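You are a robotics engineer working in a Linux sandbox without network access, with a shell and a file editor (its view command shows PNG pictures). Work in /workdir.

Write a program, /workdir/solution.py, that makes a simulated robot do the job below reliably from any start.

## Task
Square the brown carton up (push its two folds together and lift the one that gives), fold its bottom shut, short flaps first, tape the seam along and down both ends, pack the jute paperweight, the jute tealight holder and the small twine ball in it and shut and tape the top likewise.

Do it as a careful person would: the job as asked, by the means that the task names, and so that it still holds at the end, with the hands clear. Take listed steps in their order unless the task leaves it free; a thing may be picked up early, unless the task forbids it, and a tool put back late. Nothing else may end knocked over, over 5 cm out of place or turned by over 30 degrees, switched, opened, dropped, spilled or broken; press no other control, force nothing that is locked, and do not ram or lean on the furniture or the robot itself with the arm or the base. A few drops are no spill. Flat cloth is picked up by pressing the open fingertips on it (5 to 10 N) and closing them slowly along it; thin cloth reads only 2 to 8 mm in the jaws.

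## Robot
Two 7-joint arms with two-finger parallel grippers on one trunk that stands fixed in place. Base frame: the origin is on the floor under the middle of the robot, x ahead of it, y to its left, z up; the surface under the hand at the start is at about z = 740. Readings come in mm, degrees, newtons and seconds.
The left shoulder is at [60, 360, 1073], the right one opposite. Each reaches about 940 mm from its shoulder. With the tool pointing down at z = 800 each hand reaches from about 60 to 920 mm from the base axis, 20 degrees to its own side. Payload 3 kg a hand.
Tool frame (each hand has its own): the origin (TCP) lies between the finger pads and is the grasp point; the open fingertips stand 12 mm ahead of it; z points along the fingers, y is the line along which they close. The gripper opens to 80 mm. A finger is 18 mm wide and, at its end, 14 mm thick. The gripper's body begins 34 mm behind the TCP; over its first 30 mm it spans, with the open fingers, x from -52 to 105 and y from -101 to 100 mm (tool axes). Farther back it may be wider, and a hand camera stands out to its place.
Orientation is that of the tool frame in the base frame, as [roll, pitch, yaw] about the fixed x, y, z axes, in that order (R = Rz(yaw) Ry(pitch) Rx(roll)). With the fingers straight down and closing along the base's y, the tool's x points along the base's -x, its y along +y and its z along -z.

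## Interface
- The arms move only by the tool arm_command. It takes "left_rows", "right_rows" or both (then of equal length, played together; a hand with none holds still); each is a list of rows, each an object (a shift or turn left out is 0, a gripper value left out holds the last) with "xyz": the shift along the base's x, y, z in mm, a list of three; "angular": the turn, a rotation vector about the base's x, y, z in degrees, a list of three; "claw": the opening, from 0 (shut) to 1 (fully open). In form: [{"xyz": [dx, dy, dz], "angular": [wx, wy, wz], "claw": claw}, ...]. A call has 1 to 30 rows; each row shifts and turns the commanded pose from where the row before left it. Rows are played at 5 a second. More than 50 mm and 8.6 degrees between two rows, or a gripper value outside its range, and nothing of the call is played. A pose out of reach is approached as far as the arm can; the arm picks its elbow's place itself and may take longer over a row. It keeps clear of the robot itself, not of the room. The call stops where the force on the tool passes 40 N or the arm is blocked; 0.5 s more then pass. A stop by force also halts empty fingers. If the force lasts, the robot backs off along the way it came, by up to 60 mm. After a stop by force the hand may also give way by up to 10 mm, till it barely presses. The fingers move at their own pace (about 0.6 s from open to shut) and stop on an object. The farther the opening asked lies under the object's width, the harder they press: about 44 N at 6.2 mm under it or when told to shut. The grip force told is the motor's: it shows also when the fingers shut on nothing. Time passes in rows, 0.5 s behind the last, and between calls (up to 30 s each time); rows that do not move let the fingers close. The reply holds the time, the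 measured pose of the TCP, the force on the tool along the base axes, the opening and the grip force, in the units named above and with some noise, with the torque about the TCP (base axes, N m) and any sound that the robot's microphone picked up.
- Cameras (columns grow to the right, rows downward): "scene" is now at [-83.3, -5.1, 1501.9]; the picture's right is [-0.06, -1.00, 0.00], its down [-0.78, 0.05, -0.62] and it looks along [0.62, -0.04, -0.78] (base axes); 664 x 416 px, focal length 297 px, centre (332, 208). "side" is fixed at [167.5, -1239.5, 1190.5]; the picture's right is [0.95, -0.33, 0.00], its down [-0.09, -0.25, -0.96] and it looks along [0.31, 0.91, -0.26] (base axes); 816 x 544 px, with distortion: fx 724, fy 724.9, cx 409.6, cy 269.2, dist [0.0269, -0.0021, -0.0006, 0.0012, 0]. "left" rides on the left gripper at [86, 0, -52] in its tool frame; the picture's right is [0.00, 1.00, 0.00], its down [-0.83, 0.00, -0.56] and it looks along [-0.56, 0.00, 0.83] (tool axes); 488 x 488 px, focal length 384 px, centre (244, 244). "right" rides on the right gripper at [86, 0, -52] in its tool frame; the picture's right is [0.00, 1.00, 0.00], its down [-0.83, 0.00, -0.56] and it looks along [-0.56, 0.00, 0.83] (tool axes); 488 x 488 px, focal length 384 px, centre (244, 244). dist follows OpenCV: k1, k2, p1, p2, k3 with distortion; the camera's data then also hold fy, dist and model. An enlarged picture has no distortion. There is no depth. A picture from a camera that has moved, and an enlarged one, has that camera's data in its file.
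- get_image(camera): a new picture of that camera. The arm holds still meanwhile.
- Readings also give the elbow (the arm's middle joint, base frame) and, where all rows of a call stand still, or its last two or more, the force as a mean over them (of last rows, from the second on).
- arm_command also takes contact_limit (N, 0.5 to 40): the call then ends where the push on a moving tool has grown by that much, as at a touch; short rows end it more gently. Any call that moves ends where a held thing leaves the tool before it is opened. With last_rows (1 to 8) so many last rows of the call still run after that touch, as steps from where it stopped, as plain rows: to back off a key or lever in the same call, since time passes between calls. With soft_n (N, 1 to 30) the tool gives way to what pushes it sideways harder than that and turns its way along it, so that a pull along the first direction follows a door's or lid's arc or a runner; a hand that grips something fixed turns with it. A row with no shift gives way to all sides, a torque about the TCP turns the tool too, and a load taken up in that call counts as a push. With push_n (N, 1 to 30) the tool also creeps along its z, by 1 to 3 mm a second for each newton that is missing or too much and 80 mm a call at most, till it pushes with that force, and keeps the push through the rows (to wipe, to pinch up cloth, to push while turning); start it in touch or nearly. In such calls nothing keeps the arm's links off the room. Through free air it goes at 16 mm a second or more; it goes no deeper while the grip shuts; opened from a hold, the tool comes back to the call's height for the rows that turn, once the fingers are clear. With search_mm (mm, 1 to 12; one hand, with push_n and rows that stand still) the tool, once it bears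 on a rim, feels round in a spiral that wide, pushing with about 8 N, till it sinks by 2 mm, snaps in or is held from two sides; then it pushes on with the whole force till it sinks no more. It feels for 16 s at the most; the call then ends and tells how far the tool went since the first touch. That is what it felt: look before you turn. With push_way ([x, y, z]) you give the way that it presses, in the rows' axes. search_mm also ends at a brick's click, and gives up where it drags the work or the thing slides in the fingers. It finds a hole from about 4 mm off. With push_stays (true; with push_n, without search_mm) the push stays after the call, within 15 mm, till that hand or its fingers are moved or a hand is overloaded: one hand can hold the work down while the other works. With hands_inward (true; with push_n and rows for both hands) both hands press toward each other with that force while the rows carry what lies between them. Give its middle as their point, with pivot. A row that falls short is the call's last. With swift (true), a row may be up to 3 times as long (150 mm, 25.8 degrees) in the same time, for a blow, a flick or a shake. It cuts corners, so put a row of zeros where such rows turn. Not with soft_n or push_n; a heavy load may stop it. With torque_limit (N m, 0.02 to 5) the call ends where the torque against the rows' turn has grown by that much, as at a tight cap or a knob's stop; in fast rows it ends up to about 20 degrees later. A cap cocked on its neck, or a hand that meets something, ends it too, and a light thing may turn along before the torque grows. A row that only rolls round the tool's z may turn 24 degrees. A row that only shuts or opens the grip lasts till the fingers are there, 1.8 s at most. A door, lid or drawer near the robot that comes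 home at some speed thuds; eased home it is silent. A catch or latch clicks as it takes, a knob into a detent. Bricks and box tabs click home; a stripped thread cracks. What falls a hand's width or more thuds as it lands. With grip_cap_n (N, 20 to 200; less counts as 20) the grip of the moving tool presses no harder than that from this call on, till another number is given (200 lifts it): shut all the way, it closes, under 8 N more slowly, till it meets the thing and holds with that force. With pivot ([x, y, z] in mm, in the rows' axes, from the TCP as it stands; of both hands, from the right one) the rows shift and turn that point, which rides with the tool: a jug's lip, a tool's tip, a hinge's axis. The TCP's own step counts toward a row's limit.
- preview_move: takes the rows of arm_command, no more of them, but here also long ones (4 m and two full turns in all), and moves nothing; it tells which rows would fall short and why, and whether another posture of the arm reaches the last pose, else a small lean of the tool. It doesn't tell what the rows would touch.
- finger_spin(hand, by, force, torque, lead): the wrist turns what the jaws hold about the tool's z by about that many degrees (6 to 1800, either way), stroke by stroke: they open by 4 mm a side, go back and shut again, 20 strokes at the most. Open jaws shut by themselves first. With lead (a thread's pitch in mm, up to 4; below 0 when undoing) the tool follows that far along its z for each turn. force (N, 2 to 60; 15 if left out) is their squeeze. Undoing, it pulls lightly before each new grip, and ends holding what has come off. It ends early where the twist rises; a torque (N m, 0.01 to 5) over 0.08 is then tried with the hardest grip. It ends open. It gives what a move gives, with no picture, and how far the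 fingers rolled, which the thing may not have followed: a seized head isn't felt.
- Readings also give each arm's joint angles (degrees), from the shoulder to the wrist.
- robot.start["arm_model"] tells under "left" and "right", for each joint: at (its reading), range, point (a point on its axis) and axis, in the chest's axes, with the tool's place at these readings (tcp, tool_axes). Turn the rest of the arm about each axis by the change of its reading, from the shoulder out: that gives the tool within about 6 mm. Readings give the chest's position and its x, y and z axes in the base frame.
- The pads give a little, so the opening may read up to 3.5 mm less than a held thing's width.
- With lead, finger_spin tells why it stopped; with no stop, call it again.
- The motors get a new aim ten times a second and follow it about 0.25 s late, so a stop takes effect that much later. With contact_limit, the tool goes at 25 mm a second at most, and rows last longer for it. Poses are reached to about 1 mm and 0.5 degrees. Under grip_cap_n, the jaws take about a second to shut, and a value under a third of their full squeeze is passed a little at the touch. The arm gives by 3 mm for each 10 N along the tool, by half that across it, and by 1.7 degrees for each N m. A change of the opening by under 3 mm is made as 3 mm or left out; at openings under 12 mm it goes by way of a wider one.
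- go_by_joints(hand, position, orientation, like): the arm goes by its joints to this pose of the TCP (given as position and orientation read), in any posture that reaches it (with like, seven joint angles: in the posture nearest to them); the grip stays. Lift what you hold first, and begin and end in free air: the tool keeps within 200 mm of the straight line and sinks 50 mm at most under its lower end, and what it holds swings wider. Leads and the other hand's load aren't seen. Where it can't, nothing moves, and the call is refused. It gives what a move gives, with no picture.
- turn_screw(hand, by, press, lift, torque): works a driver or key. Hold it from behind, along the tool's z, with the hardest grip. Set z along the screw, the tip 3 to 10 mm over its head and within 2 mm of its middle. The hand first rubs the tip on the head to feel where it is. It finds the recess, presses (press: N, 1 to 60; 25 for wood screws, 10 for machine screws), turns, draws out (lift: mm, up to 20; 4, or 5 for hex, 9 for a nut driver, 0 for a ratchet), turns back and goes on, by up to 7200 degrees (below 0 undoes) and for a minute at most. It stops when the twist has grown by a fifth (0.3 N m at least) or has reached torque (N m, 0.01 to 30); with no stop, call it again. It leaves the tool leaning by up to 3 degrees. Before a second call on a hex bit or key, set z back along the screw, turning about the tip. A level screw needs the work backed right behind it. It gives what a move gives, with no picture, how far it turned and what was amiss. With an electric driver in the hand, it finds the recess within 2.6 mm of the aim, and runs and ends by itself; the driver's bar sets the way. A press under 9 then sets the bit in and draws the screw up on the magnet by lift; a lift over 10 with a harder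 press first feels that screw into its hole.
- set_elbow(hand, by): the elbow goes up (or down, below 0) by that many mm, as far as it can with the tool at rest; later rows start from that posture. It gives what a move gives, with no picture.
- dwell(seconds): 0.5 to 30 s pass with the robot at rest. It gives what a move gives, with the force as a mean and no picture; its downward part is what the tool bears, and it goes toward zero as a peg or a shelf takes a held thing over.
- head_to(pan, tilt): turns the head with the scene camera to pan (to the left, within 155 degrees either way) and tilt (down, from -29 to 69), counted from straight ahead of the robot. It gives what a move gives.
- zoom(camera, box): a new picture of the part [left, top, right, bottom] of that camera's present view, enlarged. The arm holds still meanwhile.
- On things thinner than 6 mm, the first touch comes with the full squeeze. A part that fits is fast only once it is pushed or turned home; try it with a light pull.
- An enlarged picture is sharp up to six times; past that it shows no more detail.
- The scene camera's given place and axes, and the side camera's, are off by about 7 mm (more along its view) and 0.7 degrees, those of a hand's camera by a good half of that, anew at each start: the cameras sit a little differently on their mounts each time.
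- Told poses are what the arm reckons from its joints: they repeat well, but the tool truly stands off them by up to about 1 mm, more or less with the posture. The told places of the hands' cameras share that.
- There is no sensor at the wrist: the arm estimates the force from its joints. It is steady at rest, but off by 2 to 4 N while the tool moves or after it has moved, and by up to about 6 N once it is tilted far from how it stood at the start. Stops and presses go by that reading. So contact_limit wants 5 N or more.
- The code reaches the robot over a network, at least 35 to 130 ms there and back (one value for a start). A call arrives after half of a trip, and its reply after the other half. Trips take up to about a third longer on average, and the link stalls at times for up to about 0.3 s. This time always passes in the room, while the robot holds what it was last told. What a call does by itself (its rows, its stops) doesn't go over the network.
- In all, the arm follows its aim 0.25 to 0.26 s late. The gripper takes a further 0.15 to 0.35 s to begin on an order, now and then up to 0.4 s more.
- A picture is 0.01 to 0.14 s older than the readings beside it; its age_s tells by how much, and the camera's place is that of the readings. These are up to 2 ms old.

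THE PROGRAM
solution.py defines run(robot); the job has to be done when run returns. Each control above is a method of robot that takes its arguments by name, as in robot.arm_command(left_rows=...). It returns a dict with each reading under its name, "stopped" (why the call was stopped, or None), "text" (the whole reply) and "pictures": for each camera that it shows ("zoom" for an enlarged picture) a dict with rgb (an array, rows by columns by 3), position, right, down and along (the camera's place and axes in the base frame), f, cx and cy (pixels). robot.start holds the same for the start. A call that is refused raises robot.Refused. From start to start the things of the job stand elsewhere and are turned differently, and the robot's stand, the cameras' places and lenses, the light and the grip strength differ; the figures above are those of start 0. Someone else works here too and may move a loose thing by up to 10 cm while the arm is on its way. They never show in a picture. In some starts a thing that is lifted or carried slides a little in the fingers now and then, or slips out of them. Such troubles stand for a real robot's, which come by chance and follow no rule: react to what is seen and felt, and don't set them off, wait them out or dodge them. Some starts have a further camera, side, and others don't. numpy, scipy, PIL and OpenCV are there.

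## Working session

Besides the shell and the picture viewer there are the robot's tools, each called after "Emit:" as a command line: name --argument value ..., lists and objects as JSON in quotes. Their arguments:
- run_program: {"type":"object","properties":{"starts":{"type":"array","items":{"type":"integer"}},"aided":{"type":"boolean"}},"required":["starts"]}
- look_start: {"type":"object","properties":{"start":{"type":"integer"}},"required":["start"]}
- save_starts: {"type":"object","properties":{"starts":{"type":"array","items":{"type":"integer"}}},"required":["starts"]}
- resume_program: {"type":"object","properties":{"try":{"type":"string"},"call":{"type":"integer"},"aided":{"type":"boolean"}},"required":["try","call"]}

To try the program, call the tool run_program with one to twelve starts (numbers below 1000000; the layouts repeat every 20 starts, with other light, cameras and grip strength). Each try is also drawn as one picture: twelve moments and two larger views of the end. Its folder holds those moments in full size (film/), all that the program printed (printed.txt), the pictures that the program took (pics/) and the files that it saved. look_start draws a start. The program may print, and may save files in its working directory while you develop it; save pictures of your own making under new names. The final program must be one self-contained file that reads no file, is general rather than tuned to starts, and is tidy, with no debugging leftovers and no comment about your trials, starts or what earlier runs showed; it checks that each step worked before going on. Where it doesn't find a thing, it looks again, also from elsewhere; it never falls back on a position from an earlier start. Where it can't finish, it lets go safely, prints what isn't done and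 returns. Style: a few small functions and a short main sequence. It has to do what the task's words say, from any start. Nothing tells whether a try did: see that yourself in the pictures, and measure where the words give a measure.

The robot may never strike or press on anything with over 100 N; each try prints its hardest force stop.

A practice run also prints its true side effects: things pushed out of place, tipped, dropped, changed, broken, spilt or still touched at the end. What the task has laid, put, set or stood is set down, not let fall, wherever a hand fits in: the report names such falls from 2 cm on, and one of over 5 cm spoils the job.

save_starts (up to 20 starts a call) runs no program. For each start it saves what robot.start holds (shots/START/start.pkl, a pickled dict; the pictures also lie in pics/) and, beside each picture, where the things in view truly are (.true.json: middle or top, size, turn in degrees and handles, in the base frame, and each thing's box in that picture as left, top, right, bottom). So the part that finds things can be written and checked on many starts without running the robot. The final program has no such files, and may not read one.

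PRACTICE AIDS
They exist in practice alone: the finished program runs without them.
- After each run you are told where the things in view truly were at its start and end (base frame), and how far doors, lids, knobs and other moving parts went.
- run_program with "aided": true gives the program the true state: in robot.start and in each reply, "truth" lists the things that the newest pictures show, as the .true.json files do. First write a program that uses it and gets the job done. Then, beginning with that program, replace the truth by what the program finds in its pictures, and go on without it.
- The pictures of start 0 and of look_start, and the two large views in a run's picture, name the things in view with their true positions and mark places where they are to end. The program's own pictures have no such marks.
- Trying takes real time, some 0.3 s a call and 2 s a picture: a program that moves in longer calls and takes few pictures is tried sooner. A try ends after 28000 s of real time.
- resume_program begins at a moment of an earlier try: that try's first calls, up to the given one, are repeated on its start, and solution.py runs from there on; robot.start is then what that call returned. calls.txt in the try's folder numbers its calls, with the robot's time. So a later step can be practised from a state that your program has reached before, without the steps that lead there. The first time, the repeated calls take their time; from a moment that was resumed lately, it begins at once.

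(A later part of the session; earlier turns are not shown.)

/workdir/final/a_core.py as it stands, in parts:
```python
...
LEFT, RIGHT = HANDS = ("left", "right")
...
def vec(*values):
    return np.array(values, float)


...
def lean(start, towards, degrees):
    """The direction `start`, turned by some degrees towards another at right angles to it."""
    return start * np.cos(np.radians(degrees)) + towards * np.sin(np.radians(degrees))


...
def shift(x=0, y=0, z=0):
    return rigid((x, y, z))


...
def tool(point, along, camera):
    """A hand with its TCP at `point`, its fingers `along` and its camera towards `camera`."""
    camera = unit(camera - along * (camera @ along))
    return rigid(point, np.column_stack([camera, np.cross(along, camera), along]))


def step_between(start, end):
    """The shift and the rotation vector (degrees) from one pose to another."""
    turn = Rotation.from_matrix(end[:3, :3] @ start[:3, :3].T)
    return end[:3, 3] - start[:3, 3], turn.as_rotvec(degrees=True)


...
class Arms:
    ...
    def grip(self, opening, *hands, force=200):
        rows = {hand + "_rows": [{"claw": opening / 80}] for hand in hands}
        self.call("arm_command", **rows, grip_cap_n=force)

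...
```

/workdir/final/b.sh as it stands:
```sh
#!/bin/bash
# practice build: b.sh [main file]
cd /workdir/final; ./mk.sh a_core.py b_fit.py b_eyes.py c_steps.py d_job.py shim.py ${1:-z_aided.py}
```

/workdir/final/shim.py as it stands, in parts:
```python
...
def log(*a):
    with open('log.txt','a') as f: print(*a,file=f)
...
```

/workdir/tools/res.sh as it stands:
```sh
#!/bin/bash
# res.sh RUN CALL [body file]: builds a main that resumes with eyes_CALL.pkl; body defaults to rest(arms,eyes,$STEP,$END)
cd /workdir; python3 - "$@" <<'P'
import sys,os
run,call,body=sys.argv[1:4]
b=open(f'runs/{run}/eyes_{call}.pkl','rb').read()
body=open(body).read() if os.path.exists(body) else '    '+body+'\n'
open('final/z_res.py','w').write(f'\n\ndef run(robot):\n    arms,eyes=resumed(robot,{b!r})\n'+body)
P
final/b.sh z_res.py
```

```bash
cd /workdir && cat final/b_fit.py final/b_eyes.py; cat tools/lg.sh tools/last.sh tools/ed.py; ls tools runs | head -120
```

```text
# ---------------------------------------------------------------- outlines in pictures

def hue(*weights):
    """What makes a thing stand out from its ground, as weights on log red, green and blue."""
    return lambda logs: logs @ np.float32(weights)


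RED, GREEN, BROWN, GREY = hue(3, -3, 0), hue(-2, 3, -1), hue(4, 0, -4), hue(-4, 0, 4)
WOOD, LIT_WOOD, JUTE = hue(8, -12, 4), hue(9.3, -12, 4), hue(8, -6, -2)


def card(logs):
    """Yellower than the table, but not as orange as the roll of tape."""
    return hue(-4, 12, -8)(logs) - 2 * np.maximum(0, BROWN(logs) - 4.5)


def prism(corners, bottom, top):
    return np.array([(x, y, z) for z in (bottom, top) for x, y in corners], float)


def block(length, width, bottom, top, x=0, y=0):
    return prism([(x + a * length / 2, y + b * width / 2) for a in (-1, 1) for b in (-1, 1)], bottom, top)


def drum(radius, bottom, top, x=0, y=0):
    return prism([(x, y) + radius * lean(X, Y, angle)[:2] for angle in range(0, 360, 20)], bottom, top)


class Shape:
    """Convex parts whose corners lie at `fixed` plus an arm that turns from `start` to `towards`."""

    def __init__(self, name, tint, *fixed, start=0, towards=0):
        self.name, self.tint, self.fixed, self.start, self.towards = name, tint, np.vstack(fixed), start, towards
        self.parts = np.split(np.arange(len(self.fixed)), np.cumsum([len(part) for part in fixed])[:-1])

    def corners(self, states):
        """The corners in the base frame for each state (x, y, z, yaw, angle of the arms)."""
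        local = self.fixed + lean(self.start, self.towards, states[:, 4, None, None])
        return local @ Rotation.from_euler("z", states[:, 3:4], degrees=True).inv().as_matrix() + states[:, None, :3]


class View:
    """A picture, with its camera put right by `offset` along the camera's own axes."""

    def __init__(self, picture, offset=(0, 0, 0)):
        self.axes = vec(picture["right"], picture["down"], picture["along"])
        self.eye = picture["position"] + vec(*offset) @ self.axes
        self.focal, self.centre = picture["f"], vec(picture["cx"], picture["cy"]) - 0.5
        self.rgb = np.float32(picture["rgb"])

    def project(self, points):
        local = (points - self.eye) @ self.axes.T
        return local[..., :2] / np.maximum(local[..., 2:], 1) * self.focal + self.centre

    def tinted(self, tint, blur):
        return cv2.GaussianBlur(tint(np.log(self.rgb + 6)), (0, 0), blur)

    @staticmethod
    def sample(image, pixels):
        return cv2.remap(image, np.float32(pixels), None, cv2.INTER_LINEAR, borderValue=np.nan)

    def contrast(self, shape, states, reach):
        """For each state, how well its outline parts the shape's tint from the ground, from -1 to 1."""
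        pixels = self.project(shape.corners(states))
        hulls = [part[cv2.convexHull(np.float32(pixels[0, part]), returnPoints=False)[:, 0]] for part in shape.parts]
        starts, ends = np.concatenate(hulls), np.concatenate([np.roll(hull, -1) for hull in hulls])
        lengths = np.linalg.norm(pixels[0, ends] - pixels[0, starts], axis=1)
        spots = np.interp(np.arange(0.5, 120) / 120 * lengths.sum(), np.r_[0, lengths.cumsum()], range(len(starts) + 1))
        edge = spots.astype(int)
        runs = pixels[:, ends[edge]] - pixels[:, starts[edge]]
        points = pixels[:, starts[edge]] + runs * (spots - edge)[:, None]
        inward = runs[..., ::-1] * (-reach, reach) / (np.linalg.norm(runs, axis=2, keepdims=True) + 1e-6)
        image = self.tinted(shape.tint, reach / 2)
        steps = self.sample(image, points + inward) - self.sample(image, points - inward)
        return np.nan_to_num(np.tanh(steps)).mean(axis=1)

    def fit(self, shape, guess, spread):
        """The state within `spread` of the guess whose outline fits best, and how well it does."""
        random, guess, spread = np.random.default_rng(0), vec(*guess), vec(*spread)
        size = np.ptp(shape.fixed, axis=0)[:2].max()
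        reach = min(spread[0] / 5, size / 6, 20) * self.focal / np.linalg.norm(guess[:3] - self.eye)
        states = guess + random.uniform(-1, 1, (15000, 5)) * spread * np.repeat([0, 0.25, 1], [1, 2999, 12000])[:, None]
        for turn in range(20):
            scores = self.contrast(shape, states, max(2.0, reach * 0.75 ** turn))
            best = states[np.argsort(-scores)[:40]]
            base, plus, minus = best[random.integers(40, size=(3, 600))]
            states = np.vstack([best, np.clip(base + 0.8 * (plus - minus), guess - spread, guess + spread)])
        return best[0], scores.max()


def lying_tube(name):
    """The carton on a long wall, flat or opened; its arms are the short walls."""
    walls = np.repeat([0, SHORT + 1], 4)[:, None]
    return Shape(name, card, block(LONG + 1, WALL + 2 * FLAP, 0, 7), start=walls * X, towards=walls * Z)


def open_tube(rim):
    """The standing carton with its upper flaps up; its arms are the short walls."""
    walls = np.tile([-FLANK, FLANK], 4)[:, None]
    return Shape("open carton", card, block(2 * END, 0, TABLE - rim, FLAP - 1), start=walls * X, towards=walls * Y)


def folded_box(rim):
    """The standing carton with its upper flaps folded in; its arms are the long flaps."""
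    creases, still = block(LONG, 2 * FLANK, 0, 0)[:4], np.zeros((8, 3))
    return Shape("folded carton", card, np.vstack([block(2 * END, 2 * FLANK, TABLE - rim, 1), creases]),
                 start=np.vstack([still, [FLAP * Z] * 4]), towards=np.vstack([still, -creases * Y * FLAP / FLANK]))


FLAT, LYING = lying_tube("flat carton"), lying_tube("opened carton")
GUN = Shape("tape gun", RED, block(128, 22, -14, 14, -232, 33), drum(37, 27, 27, -105.3, 60))
BOARD = Shape("board", GREY, block(150, 300, 0, 9))
PAPERWEIGHT = Shape("jute paperweight", JUTE, block(99, 53, 3, 30))
HOLDER = Shape("jute tealight holder", JUTE, drum(27, 2, 39))
BALL = Shape("small twine ball", GREEN, np.vstack([drum(27, 15, 27), drum(17, 3, 39)]))


# ---------------------------------------------------------------- finding things

HAND_CAMERA = rigid((86, 0, -52), np.column_stack([Y, lean(-X, -Z, 34), lean(Z, -X, 34)]))
GOOD_FIT = 0.33
# The table that carton and hands need: half widths (second row) by the distance ahead of or behind the middle.
FLAT_ROOM = [85, 95, 145, 160], [252, 227, 227, -300]
WORK_ROOM = [35, 45, 95, 150, 160], [240, 152, 130, 45, -300]


def state_of(pose, angle=0):
    return vec(*pose[:3, 3], yaw_of(pose), angle)


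def top_of(shape, state):
    corners = shape.corners(state[None])[0]
    return vec(*(corners.min(axis=0) + corners.max(axis=0))[:2] / 2, corners[:, 2].max())


class Eyes:
    """Finds things with the cameras, and keeps where they were last seen or put."""

    def __init__(self, arms):
        self.arms, self.offsets = arms, {camera: (0, 0, 0) for camera in HANDS + ("scene",)}
        self.carton = self.gun_home = self.board = self.flat_place = self.work = None
        self.angle, self.touched, self.things = 2, False, {}

    def view(self, camera):
        return View(self.arms.call("get_image", camera=camera)["pictures"][camera], self.offsets[camera])

    def look(self, hand, target, distance, tilt=12, bearing=0):
        """A hand's picture of a point, from the robot's side of it or `bearing` degrees left of that."""
        back = lean(-X, Y, bearing)
        up, down = lean(Z, back, tilt), lean(-back, Z, tilt)
        camera = rigid(target + distance * up, np.column_stack([np.cross(up, down), down, -up]))
        self.arms.go(hand, camera @ np.linalg.inv(HAND_CAMERA), jaws=80, exact=False)
        self.arms.settle(hand)
        return self.view(hand)

    def search(self, shape, guess, turn, bend=0):
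        """Look for a thing all round a guess with the head's camera."""
        for pan in (0, 25, -25):
            self.arms.call("head_to", pan=pan, tilt=52)
            state, score = self.view("scene").fit(shape, guess, (280, 280, 0, turn, bend))
            if score > GOOD_FIT:
                return state
        raise Trouble(f"the {shape.name} was not found")

    def find(self, hand, shape, pose, angle=0, turn=25, bend=0, **viewpoint):
        """The pose and the angle of a thing, from a hand's picture that has it in the middle."""
        guess = state_of(pose, angle)
        for _ in range(4):
            view = self.look(hand, top_of(shape, guess), **viewpoint)
            state, score = view.fit(shape, guess, (110, 110, 5, turn, bend))
            state[2] = guess[2]
            if score < GOOD_FIT:
                self.arms.park(hand)
                state = self.search(shape, guess, turn, bend)
            elif np.linalg.norm(state[:2] - guess[:2]) < 35:
                return place(*state[:4]), state[4]
            guess = state
        raise Trouble(f"the {shape.name} could not be made out")

    def calibrate(self, hand, shape, pose, angle=0):
        """Learn how a hand's camera sits on its mount from three views of a thing of known height."""
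        guess, self.offsets[hand] = state_of(pose, angle), (0, 0, 0)
        views = [self.look(hand, top_of(shape, guess), 400, bearing=bearing) for bearing in (-45, 0, 45)]
        seen = np.concatenate([view.fit(shape, guess, (45, 45, 18, 8, 0))[0][:3] - guess[2] * Z for view in views])
        effects = np.vstack([np.column_stack([-view.axes.T, X, Y]) for view in views])
        answer = np.linalg.lstsq(effects, seen, rcond=None)[0]
        require(abs(effects @ answer - seen).max() < 4, f"the {hand} camera's views did not agree")
        self.offsets[hand] = answer[:3]
        self.arms.park(hand)
        return place(*answer[3:], *guess[2:4])

    def survey(self):
        """Find the carton, the gun and the board, and choose the places to work at."""
        self.arms.park(*HANDS)
        self.carton, self.gun_home, board = (place(*self.search(shape, guess, turn)[:4]) for shape, guess, turn in (
            (FLAT, (560, -120, TABLE, -90, 2), 45), (GUN, (700, -600, GUN_HEIGHT, 0, 0), 45),
            (BOARD, (580, 230, TABLE, 0, 0), 90)))
        self.board = self.calibrate(LEFT, BOARD, board)
        self.board = self.find(LEFT, BOARD, self.board, distance=400)[0]
        self.arms.park(LEFT)
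        self.carton = self.calibrate(RIGHT, FLAT, self.carton, 2)
        self.things = dict.fromkeys((PAPERWEIGHT, HOLDER, BALL), self.board @ shift(z=9))
        self.gun_home = self.gun()
        middle = (self.carton @ shift(85))[:3, 3]
        edge = self.table_edge(middle)
        x = max(385, edge + np.interp(edge, [420, 500], [80, 62]))
        y = np.interp(x, [400, 500, 505], [-170, -230, -150])
        self.work = place(x, self.free_spot(x, y, WORK_ROOM)[0], TABLE, -90)
        nearest = max(edge + 45, 375)
        choices = np.arange(nearest, max(nearest + 1, min(middle[0], 480)), 5)
        x = max(choices, key=lambda x: min(self.free_spot(x, 0, FLAT_ROOM)[1], 10) + x / 10)
        self.flat_place = place(x, self.free_spot(x, middle[1], FLAT_ROOM)[0], TABLE, -90) @ shift(-85)

    def table_edge(self, middle):
        """The x of the table's near edge, where the wood begins on both sides of the flat carton."""
        view = self.look(RIGHT, middle - 100 * X, 480)
        grid = middle + np.array([[(x, y, 0) for y in np.r_[-300:-210:3, 212:300:3]] for x in range(-350, -40, 2)])
        ahead, behind = view.project(grid + 4 * X), view.project(grid - 4 * X)
        wood, lit = view.tinted(WOOD, 1.5), view.tinted(LIT_WOOD, 1.5)
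        steps = np.minimum(view.sample(lit, ahead) - view.sample(lit, behind),
                           view.sample(wood, ahead) - view.sample(wood, view.project(middle[None, None] + 30 * Y)))
        steps = np.nan_to_num(np.tanh(steps)).mean(axis=1)
        require(steps.max() > 0.2, "the table's edge was not found")
        return grid[steps.argmax(), 0, 0]

    def free_spot(self, x, y, room):
        """The y nearest to the one given that leaves the room between gun and board, and the play there."""
        corners = BOARD.fixed[[0, 1, 3, 2]]
        board = carried(self.board, np.vstack(np.linspace(corners, np.roll(corners, 1, axis=0), 60)))
        gun = carried(self.gun_home, [*drum(53, 0, 0, -105.3, 60), *np.linspace((-298, 44, 0), (12, 20, 0), 30)])
        right = max(gun[:, 1] + np.interp(abs(gun[:, 0] - x) - 20, *room))
        left = min(board[:, 1] - np.interp(abs(board[:, 0] - x), *room))
        middle = (left + right) / 2
        return np.clip(y, min(right, middle), max(left, middle)), left - right

    def flat(self):
        self.carton = self.find(RIGHT, FLAT, self.carton, 2, distance=420)[0]
        return self.carton

    def lying(self):
        self.carton, self.angle = self.find(LEFT, LYING, self.carton, self.angle, bend=45,
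                                            distance=380, tilt=30, bearing=60)
        return self.carton

    def open_box(self, hand=LEFT, bend=0):
        self.carton, self.angle = self.find(hand, open_tube(self.carton[2, 3]), self.carton, self.angle,
                                            bend=bend, distance=320)
        return self.carton

    def shut_box(self):
        self.carton = self.find(LEFT, folded_box(self.carton[2, 3]), self.carton, 70, bend=20, distance=340)[0]
        return self.carton

    def gun(self):
        return self.find(RIGHT, GUN, self.gun_home, distance=330)[0]

    def thing(self, shape):
        self.things[shape] = self.find(LEFT, shape, self.things[shape], turn=90 * (shape is PAPERWEIGHT),
                                       distance=280, tilt=20)[0]
        return self.things[shape]
#!/bin/bash
# compact log of the newest run: lg.sh [from] [to] [dir]
d=${3:-$(/workdir/tools/last.sh)}
awk -v a=${1:-0} -v b=${2:-9999} '{ if ($1+0>0) n=$1+0; if (n>=a && n<=b) print }' $d/log.txt | grep -v "^[0-9]* [a-z_:0-9]* \(dwe\|get\|go_\)\|^[0-9]* look" | sed -e 's/ arm / /' -e 's/ rw=\(89\|90\|91\)//' -e 's/ t90//' | awk -F'|' '{ if (NF>1 && $2==p) print $1; else print; if (NF>1) p=$2 }' | cut -c1-190
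#!/bin/bash
ls -d /workdir/runs/* | tail -${1:-1} | head -1
def sub(f,a,b,n=1):
    f='/workdir/final/'+f; s=open(f).read(); assert s.count(a)>=1,(f,a); open(f,'w').write(s.replace(a,b) if n==0 else s.replace(a,b,n))
def between(f,a,b,new):
    f='/workdir/final/'+f; s=open(f).read(); i=s.index(a); j=s.index(b,i) if b else len(s); open(f,'w').write(s[:i]+new+s[j:])
runs:
002_start0
003_start0
004_start0
005_start0
006_start0
007_start0
008_start0
009_start0
010_start0
011_start0
012_start0
013_start0
014_start0
015_start0
016_start0
017_start0
018_start0
019_start0
020_start0
021_start0
022_start0
023_start0
024_start0
025_start0
026_start0
027_start0
028_start1
028_start2
028_start3
028_start4
028_start5
028_start6
028_start7
028_start8
029_start0
030_start0
031_start0
032_start0
033_start0
034_start0
035_start0
036_start0
037_start0
038_start0
039_start0
040_start0
041_start0
042_start0
043_start0
044_start0
045_start0
046_start1
046_start10
046_start2
047_start1
048_start1
049_start1
050_start2
050_start5
051_start2
051_start5
052_start3
052_start4
052_start5
052_start6
053_start3
054_start3
054_start5

tools:
caps.py
col.py
dry.py
ed.py
edge.py
edge2.py
geo.py
last.sh
lay.py
lay2.py
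layouts.json
lg.sh
map1.py
map2.py
map3.py
map4.py
off.py
ortho.py
refit.py
res.sh
room.py
sheet.py
vt.py
```

```bash
cd /workdir; nproc
```

```text
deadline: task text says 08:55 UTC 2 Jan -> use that
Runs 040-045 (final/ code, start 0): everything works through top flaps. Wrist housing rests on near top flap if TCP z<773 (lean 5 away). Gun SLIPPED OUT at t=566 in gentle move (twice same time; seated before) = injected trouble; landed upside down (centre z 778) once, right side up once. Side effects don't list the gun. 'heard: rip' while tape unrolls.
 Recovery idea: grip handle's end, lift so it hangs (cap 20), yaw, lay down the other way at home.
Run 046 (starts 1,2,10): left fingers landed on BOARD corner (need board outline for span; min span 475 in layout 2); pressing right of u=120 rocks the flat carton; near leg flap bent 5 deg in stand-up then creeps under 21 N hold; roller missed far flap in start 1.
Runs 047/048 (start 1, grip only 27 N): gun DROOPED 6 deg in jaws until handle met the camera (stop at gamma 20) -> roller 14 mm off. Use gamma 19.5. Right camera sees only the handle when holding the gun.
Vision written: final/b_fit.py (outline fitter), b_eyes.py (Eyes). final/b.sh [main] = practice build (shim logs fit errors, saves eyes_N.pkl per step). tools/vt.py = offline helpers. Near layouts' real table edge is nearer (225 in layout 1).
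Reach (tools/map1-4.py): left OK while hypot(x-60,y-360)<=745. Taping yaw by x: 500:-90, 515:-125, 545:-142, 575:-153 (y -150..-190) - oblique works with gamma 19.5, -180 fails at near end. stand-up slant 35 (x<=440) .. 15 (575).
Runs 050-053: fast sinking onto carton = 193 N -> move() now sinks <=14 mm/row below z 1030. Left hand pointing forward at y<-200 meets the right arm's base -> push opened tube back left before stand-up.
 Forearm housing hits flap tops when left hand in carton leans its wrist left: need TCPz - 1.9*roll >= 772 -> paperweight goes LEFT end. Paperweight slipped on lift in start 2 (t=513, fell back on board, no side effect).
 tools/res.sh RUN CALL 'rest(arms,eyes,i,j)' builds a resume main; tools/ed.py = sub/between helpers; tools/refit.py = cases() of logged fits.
2
```

```bash
cd /workdir && grep -n "== step\|TROUBLE\|GAVE" runs/054_start5/log.txt; tail -30 runs/054_start5/log.txt | cut -c1-220; cat runs/054_start5/printed.txt | head -20; cat tools/off.py | head -80; cat tools/map4.py
```

```text
2:== step 0 at call 1
57:== step 1 at call 43
136:== step 2 at call 113
142:TROUBLE a move was refused (it found no way there; nothing moved)
158:TROUBLE a move was refused (it found no way there; nothing moved)
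174:TROUBLE a move was refused (it found no way there; nothing moved)
185:GAVE UP 2
   fit opened carton 0.64 [ 566. -239.  743.  -89.   82.] err [-1.5  3.1  3.3 -0.4  0.5]
132 stand_up:575 arm L[512 -158 1188] F[0 1 -1] w40.0 | C[568 -242 742] y-89 t0
TROUBLE a move was refused (it found no way there; nothing moved)
134 let_go:895 dwe L[512 -158 1188] F[0 1 -1] w40.0 R[350 -600 1080] F[-1 2 0] w80.1 | C[568 -242 742] y-89 t0
135 let_go:896 arm R[350 -600 1080] F[-1 2 0] w80.1 | C[568 -242 742] y-89 t0
136 let_go:897 arm R[350 -600 1110] F[-1 2 -1] w80.1 | C[568 -242 742] y-89 t0
137 let_go:899 arm R[350 -600 1110] F[-1 2 -1] w80.1 | C[568 -242 742] y-89 t0
138 let_go:899 go_ R[350 -600 1080] F[-1 1 0] w80.1 | C[568 -242 742] y-89 t0
139 let_go:895 dwe L[512 -158 1188] F[0 0 0] w40.0 R[350 -600 1080] F[-1 1 0] w80.1 | C[568 -242 742] y-89 t0
140 let_go:896 arm L[512 -158 1188] F[0 1 0] w56.1 | C[568 -242 742] y-89 t0
141 let_go:897 arm L[513 -159 1218] F[1 0 -1] w56.1 | C[568 -242 742] y-89 t0
142 let_go:899 arm L[513 -160 1218] F[1 1 -1] w56.1 | C[568 -242 742] y-89 t0
143 let_go:899 go_ L[350 600 1079] F[0 0 1] w56.1 | C[568 -242 742] y-89 t0
144 look:359 arm L[512 -158 1189] F[2 1 -1] w80.1 | C[568 -242 742] y-89 t0
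145 look:360 dwe L[512 -158 1188] F[1 0 -1] w80.1 R[350 -599 1080] F[-2 2 -2] w80.1 | C[568 -242 742] y-89 t0
146 view:352 get | C[568 -242 742] y-89 t0
   fit opened carton 0.65 [ 566. -239.  743.  -89.   82.] err [-1.6  3.3  2.9 -0.4  0.4]
147 stand_up:575 arm L[512 -158 1188] F[1 0 -1] w40.0 | C[568 -242 742] y-89 t0
TROUBLE a move was refused (it found no way there; nothing moved)
149 let_go:895 dwe L[512 -158 1188] F[1 0 -1] w40.0 R[350 -599 1080] F[-2 2 -2] w80.1 | C[568 -242 742] y-89 t0
150 let_go:896 arm R[350 -599 1080] F[-2 2 -2] w80.1 | C[568 -242 742] y-89 t0
151 let_go:897 arm R[350 -599 1110] F[-1 0 0] w80.1 | C[568 -242 742] y-89 t0
152 let_go:899 arm R[350 -600 1110] F[-2 1 0] w80.1 | C[568 -242 742] y-89 t0
153 let_go:899 go_ R[350 -600 1080] F[0 2 0] w80.1 | C[568 -242 742] y-89 t0
154 let_go:895 dwe L[512 -158 1188] F[1 0 1] w40.0 R[350 -600 1080] F[0 2 0] w80.1 | C[568 -242 742] y-89 t0
155 let_go:896 arm L[512 -158 1188] F[1 0 0] w56.1 | C[568 -242 742] y-89 t0
156 let_go:897 arm L[513 -160 1217] F[0 2 -1] w56.1 | C[568 -242 742] y-89 t0
157 let_go:899 arm L[513 -160 1218] F[0 2 -1] w56.1 | C[568 -242 742] y-89 t0
158 let_go:899 go_ L[350 600 1080] F[1 0 1] w56.1 | C[568 -242 742] y-89 t0
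GAVE UP 2
Trouble: a move was refused (it found no way there; nothing moved).
Trouble: a move was refused (it found no way there; nothing moved).
Trouble: a move was refused (it found no way there; nothing moved).
GAVE UP 2
import pickle,sys
exec(open('/workdir/dev/lib.py').read()); exec(open('/workdir/dev/kin.py').read())
print=_print
S0=pickle.load(open('/workdir/shots/0/start.pkl','rb'))
ARM={h:Arm(S0,h) for h in ('left','right')}
def report(h,p,R,tag='',n=14,top=3):
    a=ARM[h]; sols=a.best(np.asarray(p,float),R,n)
    print(tag,h,np.asarray(p),'z',R[:,2],'x',R[:,0])
    for q in sols[:top]:
        _,_,P,_=a.fk(q); print('    m=%.0f'%a.margin(q).min(),np.round(q).astype(int),'elbow',np.round(P[3]).astype(int),'wrist',np.round(P[5]).astype(int))
def track(h,path,q,null=1.0):
    a=ARM[h]; ms=[]; qs=[]
    for p,R in path:
        q,e=a.ik(p,R,q,iters=15,null=null); ms.append(a.margin(q).min() if e<2 else -e); qs.append(q)
    return np.array(ms),np.array(qs)
exec(open('/workdir/tools/map2.py').read().split("def job")[0])
def job(a):
    fx,fy,x,y,slant=a; lying=S.place(fx,fy,740,-90)@S.shift(-10); wall=S.lean(X,Z,72); W=S.place(x,y,740,-90)
    pinch=S.tool(S.vec(-121.5,-125,2)+np.interp(slant,[15,35],[100,80])*wall,S.lean(Y,-wall,slant),-wall)
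    clear=lying@pinch@S.shift(z=-60); edge=S.shift(y=136); goal=W@S.shift(-85*wall[0],-85*wall[2],0)
    Ts=[S.shift(z=200)@clear,clear,lying@pinch]+[S.shift(z=18*s)@S.blend(lying@edge,goal,s)@S.spin(X,-90*s)@np.linalg.inv(edge)@pinch for s in(.25,.5,.75,1)]
    Ts+=[Ts[-1]@S.shift(z=-40)]
    q,e=ik('left',Ts[0],[-25,-60,100,130,-10,35,75])
    r,q2=trk('left',Ts,q)
    return a,e,q,r,q2
if __name__=='__main__':
    pts=[(fx,fy,x,y,s) for fx,fy,x,y in((370,-180,385,-170),(370,-330,385,-280),(430,-280,440,-200),(470,-250,500,-225),(500,-280,540,-150),(545,-280,575,-170)) for s in(35,25,15)]
    with Pool(2) as p:
        for a,e,q,r,q2 in p.imap(job,pts): print(a,int(e),q.astype(int),' '.join('%4d'%k for k in r),q2.astype(int),flush=True)
    for x,yaw in((450,-90),(515,-125),(545,-142),(575,-153)):
        B=S.place(x,-170,927,yaw); opts('left',B@S.near_flap_finger(48,140),str(yaw))
        opts('left',S.shift(z=173)@B@S.flank_finger(-1,130),'  fl'); opts('right',S.shift(z=173)@B@S.flank_finger(1,130),'  fl')
```

```bash
cd /workdir && grep -n "== step\|TROUBLE\|GAVE" runs/054_start3/log.txt; cat tools/dry.py; cat tools/vt.py; cat tools/refit.py; cat shots/0/../0/*.true.json | head -c 3000
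```

```text
2:== step 0 at call 1
57:== step 1 at call 43
112:== step 2 at call 92
140:== step 3 at call 117
153:== step 4 at call 128
186:== step 5 at call 159
259:== step 6 at call 225
275:== step 7 at call 239
300:== step 8 at call 260
310:== step 9 at call 268
339:== step 10 at call 292
346:TROUBLE the arm was stopped (stopped in row 13 (left hand): the force on the tool passed its limit at 44 N (the readings are from after the stop); the commanded pose is now the measured one)
366:== step 11 at call 315
392:== step 12 at call 336
425:== step 13 at call 367
480:TROUBLE the right hand met nothing to press on
518:TROUBLE the tape gun was not found
556:TROUBLE the tape gun was not found
567:GAVE UP 13
exec(open('/workdir/tools/off.py').read())
import importlib.util
sp=importlib.util.spec_from_file_location('sol','/workdir/solution.py'); S=importlib.util.module_from_spec(sp); sp.loader.exec_module(S)
def ik(h,T,q,it=100):
    q,e=ARM[h].ik(T[:3,3],T[:3,:3],np.array(q,float),iters=it); return q,e
def opts(h,T,tag=''):
    print(tag,h,[ (np.round(q).astype(int).tolist(),int(ARM[h].margin(q).min())) for q in ARM[h].best(T[:3,3],T[:3,:3],12)[:3]])
import sys,json,pickle,time,glob
sys.path.insert(0,'/workdir')
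exec(open('/workdir/final/a_core.py').read()+open('/workdir/final/b_fit.py').read())
np.set_printoptions(precision=1,suppress=True,linewidth=200)
def load(f):
    c=json.load(open(f[:-4]+'.json')); c['rgb']=cv2.imread(f)[:,:,::-1]; return c
def draw(v,shape,st,im=None,k=1,col=(0,255,0)):
    if im is None: im=cv2.resize(np.uint8(v.rgb[:,:,::-1]),None,fx=k,fy=k,interpolation=cv2.INTER_CUBIC)
    px=(v.project(shape.corners(st[None]))[0]+.5)*k-.5
    for p in shape.parts: cv2.polylines(im,[np.int32(cv2.convexHull(np.float32(px[p]))*16)],True,col,1,cv2.LINE_AA,4)
    return im
def grid(ims,cols,k=1):
    ims=list(ims)+[ims[0]*0]*(-len(ims)%cols)
    return cv2.resize(np.vstack([np.hstack(ims[i:i+cols]) for i in range(0,len(ims),cols)]),None,fx=k,fy=k,interpolation=cv2.INTER_AREA)
exec(open('/workdir/tools/vt.py').read())
import os,re
def cases(name=None,runs='*'):
    out=[]
    for d in sorted(glob.glob('/workdir/runs/'+runs)):
        if not os.path.exists(d+'/fits.txt'): continue
        cache=d+'/sums.json'
        if not os.path.exists(cache): json.dump({str(int(cv2.imread(f).sum(dtype=float))):f for f in glob.glob(d+'/pics/*.png')},open(cache,'w'))
        pics=json.load(open(cache))
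        for l in open(d+'/fits.txt'):
            w=l.strip().split('|')
            if len(w)<8: continue
            c,n,g,s,st,t,eye,h=w; n=eval(n)
            if (name and n!=name) or t=='None' or h not in pics: continue
            eye=np.array(eval(eye)); c=int(c)
            out.append(dict(run=d,call=c,name=n,guess=vec(*eval(g)),spread=vec(*eval(s)),state=vec(*eval(st)),truth=vec(*eval(t)),eye=eye,file=pics[h]))
    return out
def view_of(c):
    v=View(load(c['file'])); v.eye=c['eye']; return v
if __name__=='__main__':
    ims=[]
    for c in cases('open carton','05[1-9]*'):
        v=view_of(c); sh=open_tube(c['guess'][2]); t=c['truth']
        print(c['file'][-30:],c['state']-t,[round(float(v.contrast(sh,s[None],2)[0]),2) for s in(c['state'],t)])
        im=cv2.cvtColor(np.uint8(np.clip(v.tinted(card,1)*50+80,0,255)),cv2.COLOR_GRAY2BGR)
        ims.append(draw(v,sh,t,draw(v,sh,c['state'],im,col=(0,0,255))))
    cv2.imwrite('/workdir/view/a.png',grid(ims[1:4],3))cat: 'shots/0/../0/*.true.json': No such file or directory
```

```bash
cd /workdir && cat > /tmp/body.py <<'E'
    lying = eyes.lying(); wall = lean(X, Z, eyes.angle)
    arms.grip(40, LEFT)
    def pv(T, tag):
        m, t = step_between(arms.aim[LEFT], T)
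        r = robot.preview_move(left_rows=[{"xyz": m.tolist(), "angular": t.tolist()}])
        log(tag, T[:3, 3].round(), r["text"][:330].replace("\n", " "))
    for slant in (15, 25, 35, 45):
        pinch = tool(vec(-121.5, -125, 2) + 100 * wall, lean(Y, -wall, slant), -wall)
        clear = lying @ pinch @ shift(z=-50)
        for h in (200, 100, 0):
            pv(shift(z=h) @ clear, f"s{slant} h{h}")
    log(arms.readings["left_joint angles"])
E
tools/res.sh 054_start5 113 /tmp/body.py; sed -n '/== step 2/,/== step 3/p' runs/054_start3/log.txt | cut -c1-160; sed -n '93,117p' runs/054_start3/joints.txt | cut -c1-70 | awk 'NR%3==1'
```

```text
== step 2 at call 92
93 look:359 arm L[369 -173 1186] F[0 0 0] w80.1 | rw=78 C[424 -253 742] y-92 t0
94 look:360 dwe L[369 -172 1186] F[0 0 0] w80.1 R[350 -600 1080] F[-2 1 1] w64.1 | rw=78 C[424 -253 742] y-92 t0
95 view:352 get | rw=78 C[424 -253 742] y-92 t0
   fit opened carton 0.62 [ 423. -248.  743.  -92.   78.] err [-0.8  5.5  3.1  0.  -0.1]
96 stand_up:575 arm L[369 -172 1186] F[0 0 0] w40.0 | rw=78 C[424 -253 742] y-92 t0
97 stand_up:576 go_ L[261 -142 1048] F[0 -2 3] w40.0 | rw=78 C[424 -253 742] y-92 t0
98 stand_up:577 arm L[261 -142 849] F[-1 0 1] w40.0 | rw=78 C[424 -253 742] y-92 t0
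99 stand_up:578 arm L[302 -138 821] F[-1 -1 1] w40.0 | rw=78 C[424 -253 742] y-92 t0
100 stand_up:579 arm L[302 -138 821] F[-1 -1 1] w3.4 | rw=78 C[423 -248 742] y-93 t0
101 stand_up:583 arm L[382 -47 1019] F[-1 -1 -1] w3.4 | lbf=-4 rw=78 C[304 -150 885] y-90 t89
102 stand_up:585 dwe L[382 -47 1019] F[-2 -1 -1] w3.4 R[350 -600 1080] F[-2 0 0] w64.1 | lbf=-4 rw=78 C[304 -150 884] y-90 t89
103 stand_up:586 arm L[382 -48 1017] F[-2 0 0] w3.4 | lbf=-3 rw=78 C[304 -151 883] y-90 t89
104 stand_up:586 arm L[382 -47 1016] F[-2 1 2] w3.4 | rw=78 C[304 -152 882] y-90 t89
105 stand_up:586 arm L[382 -47 1014] F[-2 -1 4] w3.4 | rw=78 C[304 -152 882] y-90 t89
106 stand_up:586 arm L[382 -47 1013] F[-1 0 3] w3.4 | rw=78 C[304 -152 881] y-90 t90
107 stand_up:586 arm L[382 -47 1011] F[-2 0 3] w3.4 | rw=78 C[304 -153 880] y-90 t90
108 stand_up:586 arm L[382 -47 1009] F[-1 0 3] w3.4 | rw=78 C[304 -153 879] y-90 t90
109 stand_up:586 arm L[382 -47 1008] F[-2 0 2] w3.4 | rw=78 C[304 -153 879] y-90 t90
110 stand_up:586 arm L[382 -47 1006] F[-1 0 2] w3.4 | rw=78 C[304 -154 878] y-90 t90
111 stand_up:586 arm L[382 -47 1005] F[-1 0 2] w3.4 | rw=78 C[304 -154 877] y-90 t90
112 stand_up:586 arm L[382 -47 1004] F[-1 1 3] w3.4 | rw=78 C[304 -154 877] y-90 t90
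113 stand_up:586 arm L[382 -47 1003] F[-2 1 5] w3.4 | rw=78 C[304 -155 876] y-90 t90
   pressed 17.4
114 stand_up:587 arm L[382 -47 1002] F[0 0 3] w32.5 | rw=78 C[304 -155 876] y-90 t90
115 stand_up:588 arm L[382 -47 1052] F[-2 1 0] w32.5 | rw=78 C[304 -155 876] y-90 t90
116 stand_up:589 arm L[382 -47 1080] F[-2 0 0] w32.5 | rw=78 C[304 -155 876] y-90 t90
117 stand_up:589 go_ L[350 600 1080] F[1 -2 1] w32.5 | rw=78 C[304 -155 876] y-90 t90
== step 3 at call 117
93 [29.3, 15.3, 36.2, 84.1, -8.8, 87.3, 5.5] [-13.3, -34.0, -23.9, 147
96 [29.3, 15.3, 36.1, 84.1, -8.8, 87.3, 5.5] [-13.3, -33.9, -23.9, 147
99 [-43.3, -56.5, 119.9, 128.4, -22.7, 24.1, 102.9] [-13.3, -34.0, -23
102 [-85.2, -27.6, 121.2, 102.3, 34.9, 98.9, 14.5] [-13.3, -34.0, -23.
105 [-86.0, -27.3, 122.3, 102.8, 34.7, 98.1, 14.6] [-13.3, -33.9, -23.
108 [-86.0, -27.7, 122.4, 103.2, 35.0, 97.6, 14.2] [-13.3, -33.9, -23.
111 [-86.1, -28.1, 122.5, 103.4, 35.3, 97.2, 13.9] [-13.3, -33.9, -23.
114 [-86.1, -28.3, 122.6, 103.6, 35.4, 97.0, 13.7] [-13.3, -33.9, -23.
117 [-14.4, -33.5, -22.9, 147.2, -13.8, 64.9, -27.9] [-13.3, -33.9, -2
```

Emit:
resume_program --try "054_start5" --call 113 --aided true

```text
start 5: the program ran to its end; ended at 220 s after 17 calls; force stops 0; side effects: none; picture: runs/055_start5/film.png
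truly, at the start (base frame, mm): brown carton middle [637.0, -209.0, 742.0], turned -89.0 degrees; jute paperweight middle [703.0, 113.0, 765.0], turned -158.0 degrees; brown carton inside top [592.0, -210.0, 828.0], turned -89.0 degrees; jute tealight holder middle [666.0, 206.0, 769.0], turned -158.0 degrees; small twine ball middle [741.0, 21.0, 770.0], turned -158.0 degrees; project board middle [703.0, 113.0, 744.0], turned -158.0 degrees; brown carton back bottom flap middle [546.0, -381.0, 752.0], turned to 0.0 degrees (shut 90.0, open 0.0); brown carton back wall middle [640.0, -379.0, 752.0], turned to 178.0 degrees (shut 90.0, open 0.0); brown carton front bottom flap middle [543.0, -211.0, 742.0], turned to 0.0 degrees (shut 90.0, open 0.0); brown carton left bottom flap middle [546.0, -176.0, 749.0], turned to 0.0 degrees (shut 90.0, open 0.0); brown carton right bottom flap middle [550.0, -416.0, 745.0], turned to -0.0 degrees (shut 90.0, open 0.0); brown carton left wall middle [636.0, -174.0, 749.0], turned to 2.0 degrees (shut 90.0, open 0.0); brown carton back top flap middle [733.0, -377.0, 752.0], turned to 0.0 degrees (shut 90.0, open 0.0); brown carton front top flap middle [730.0, -208.0, 742.0], turned to 0.0 degrees (shut 90.0, open 0.0); brown carton left top flap middle [726.0, -173.0, 749.0], turned to 0.0 degrees (shut 90.0, open 0.0)
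truly, at the end (base frame, mm): brown carton middle [568.0, -242.0, 742.0], turned -89.0 degrees; jute paperweight middle [703.0, 113.0, 765.0], turned -158.0 degrees; brown carton inside top [523.0, -243.0, 828.0], turned -89.0 degrees; jute tealight holder middle [666.0, 206.0, 769.0], turned -158.0 degrees; small twine ball middle [741.0, 21.0, 770.0], turned -158.0 degrees; brown carton back bottom flap middle [474.0, -268.0, 914.0], turned to 0.1 degrees (shut 90.0, open 0.0); brown carton back wall middle [568.0, -267.0, 914.0], turned to 98.4 degrees (shut 90.0, open 0.0); brown carton back top flap middle [662.0, -266.0, 914.0], turned to 0.0 degrees (shut 90.0, open 0.0); brown carton right bottom flap middle [479.0, -377.0, 827.0], turned to -0.0 degrees (shut 90.0, open 0.0); brown carton left bottom flap middle [477.0, -134.0, 828.0], turned to 0.0 degrees (shut 90.0, open 0.0); brown carton left wall middle [567.0, -133.0, 828.0], turned to 81.6 degrees (shut 90.0, open 0.0); brown carton left top flap middle [657.0, -132.0, 828.0], turned to 0.0 degrees (shut 90.0, open 0.0); brown carton right wall middle [569.0, -377.0, 828.0], turned to 81.6 degrees (shut 90.0, open 0.0); brown carton right top flap middle [659.0, -376.0, 827.0], turned to -0.0 degrees (shut 90.0, open 0.0)
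truly, parts that move: brown carton back bottom flap turns from 90 (shut) to 0 (open) degrees: 0 at the start, 0 to 0.1 on the way, 0.1 at the end; brown carton back wall turns from 90 (shut) to 0 (open) degrees: 178 at the start, 50.3 to 178 on the way, 98.4 at the end; brown carton front bottom flap turns from 90 (shut) to 0 (open) degrees: 0 at the start, 0 to 0 on the way, 0 at the end; brown carton left bottom flap turns from 90 (shut) to 0 (open) degrees: 0 at the start, 0 to 0 on the way, 0 at the end; brown carton right bottom flap turns from 90 (shut) to 0 (open) degrees: -0 at the start, -0 to -0 on the way, -0 at the end; brown carton left wall turns from 90 (shut) to 0 (open) degrees: 2 at the start, 2 to 129.7 on the way, 81.6 at the end; brown carton back top flap turns from 90 (shut) to 0 (open) degrees: 0 at the start, 0 to 0 on the way, 0 at the end; brown carton front top flap turns from 90 (shut) to 0 (open) degrees: 0 at the start, 0 to 0.1 on the way, 0.1 at the end
```

```bash
cd /workdir && cat $(tools/last.sh)/log.txt | cut -c1-420
```

```text
1 resumed:969 dwe L[513 -134 1184] F[1 0 -1] w80.1 R[350 -600 1081] F[0 2 0] w64.0 | C[568 -242 742] y-89 t0
2 look:359 arm L[513 -159 1187] F[0 2 -1] w80.1 | C[568 -242 742] y-89 t0
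3 look:360 dwe L[513 -158 1187] F[0 2 -1] w80.1 R[350 -600 1081] F[-1 1 -1] w64.0 | C[568 -242 742] y-89 t0
4 view:352 get | C[568 -242 742] y-89 t0
   fit opened carton 0.65 [ 566. -239.  743.  -89.   82.] err [-1.8  3.5  3.1 -0.4  0.4]
5 arm L[513 -158 1187] F[0 2 -1] w40.0 | C[568 -242 742] y-89 t0
s15 h200 [ 392. -135. 1054.] every row is in reach
s15 h100 [ 392. -135.  954.] every row is in reach
s15 h0 [ 392. -135.  854.] every row is in reach
s25 h200 [ 395. -136. 1062.] every row is in reach
s25 h100 [ 395. -136.  962.] every row is in reach
s25 h0 [ 395. -136.  862.] every row is in reach
s35 h200 [ 399. -137. 1069.] every row is in reach
s35 h100 [ 399. -137.  969.] every row is in reach
s35 h0 [ 399. -137.  869.] every row is in reach
s45 h200 [ 405. -138. 1076.] every row is in reach
s45 h100 [ 405. -138.  976.] every row is in reach
s45 h0 [ 405. -138.  876.] every row is in reach
[34.5, 32.7, 24.4, 56.5, -13.5, 96.8, -5.6]
```

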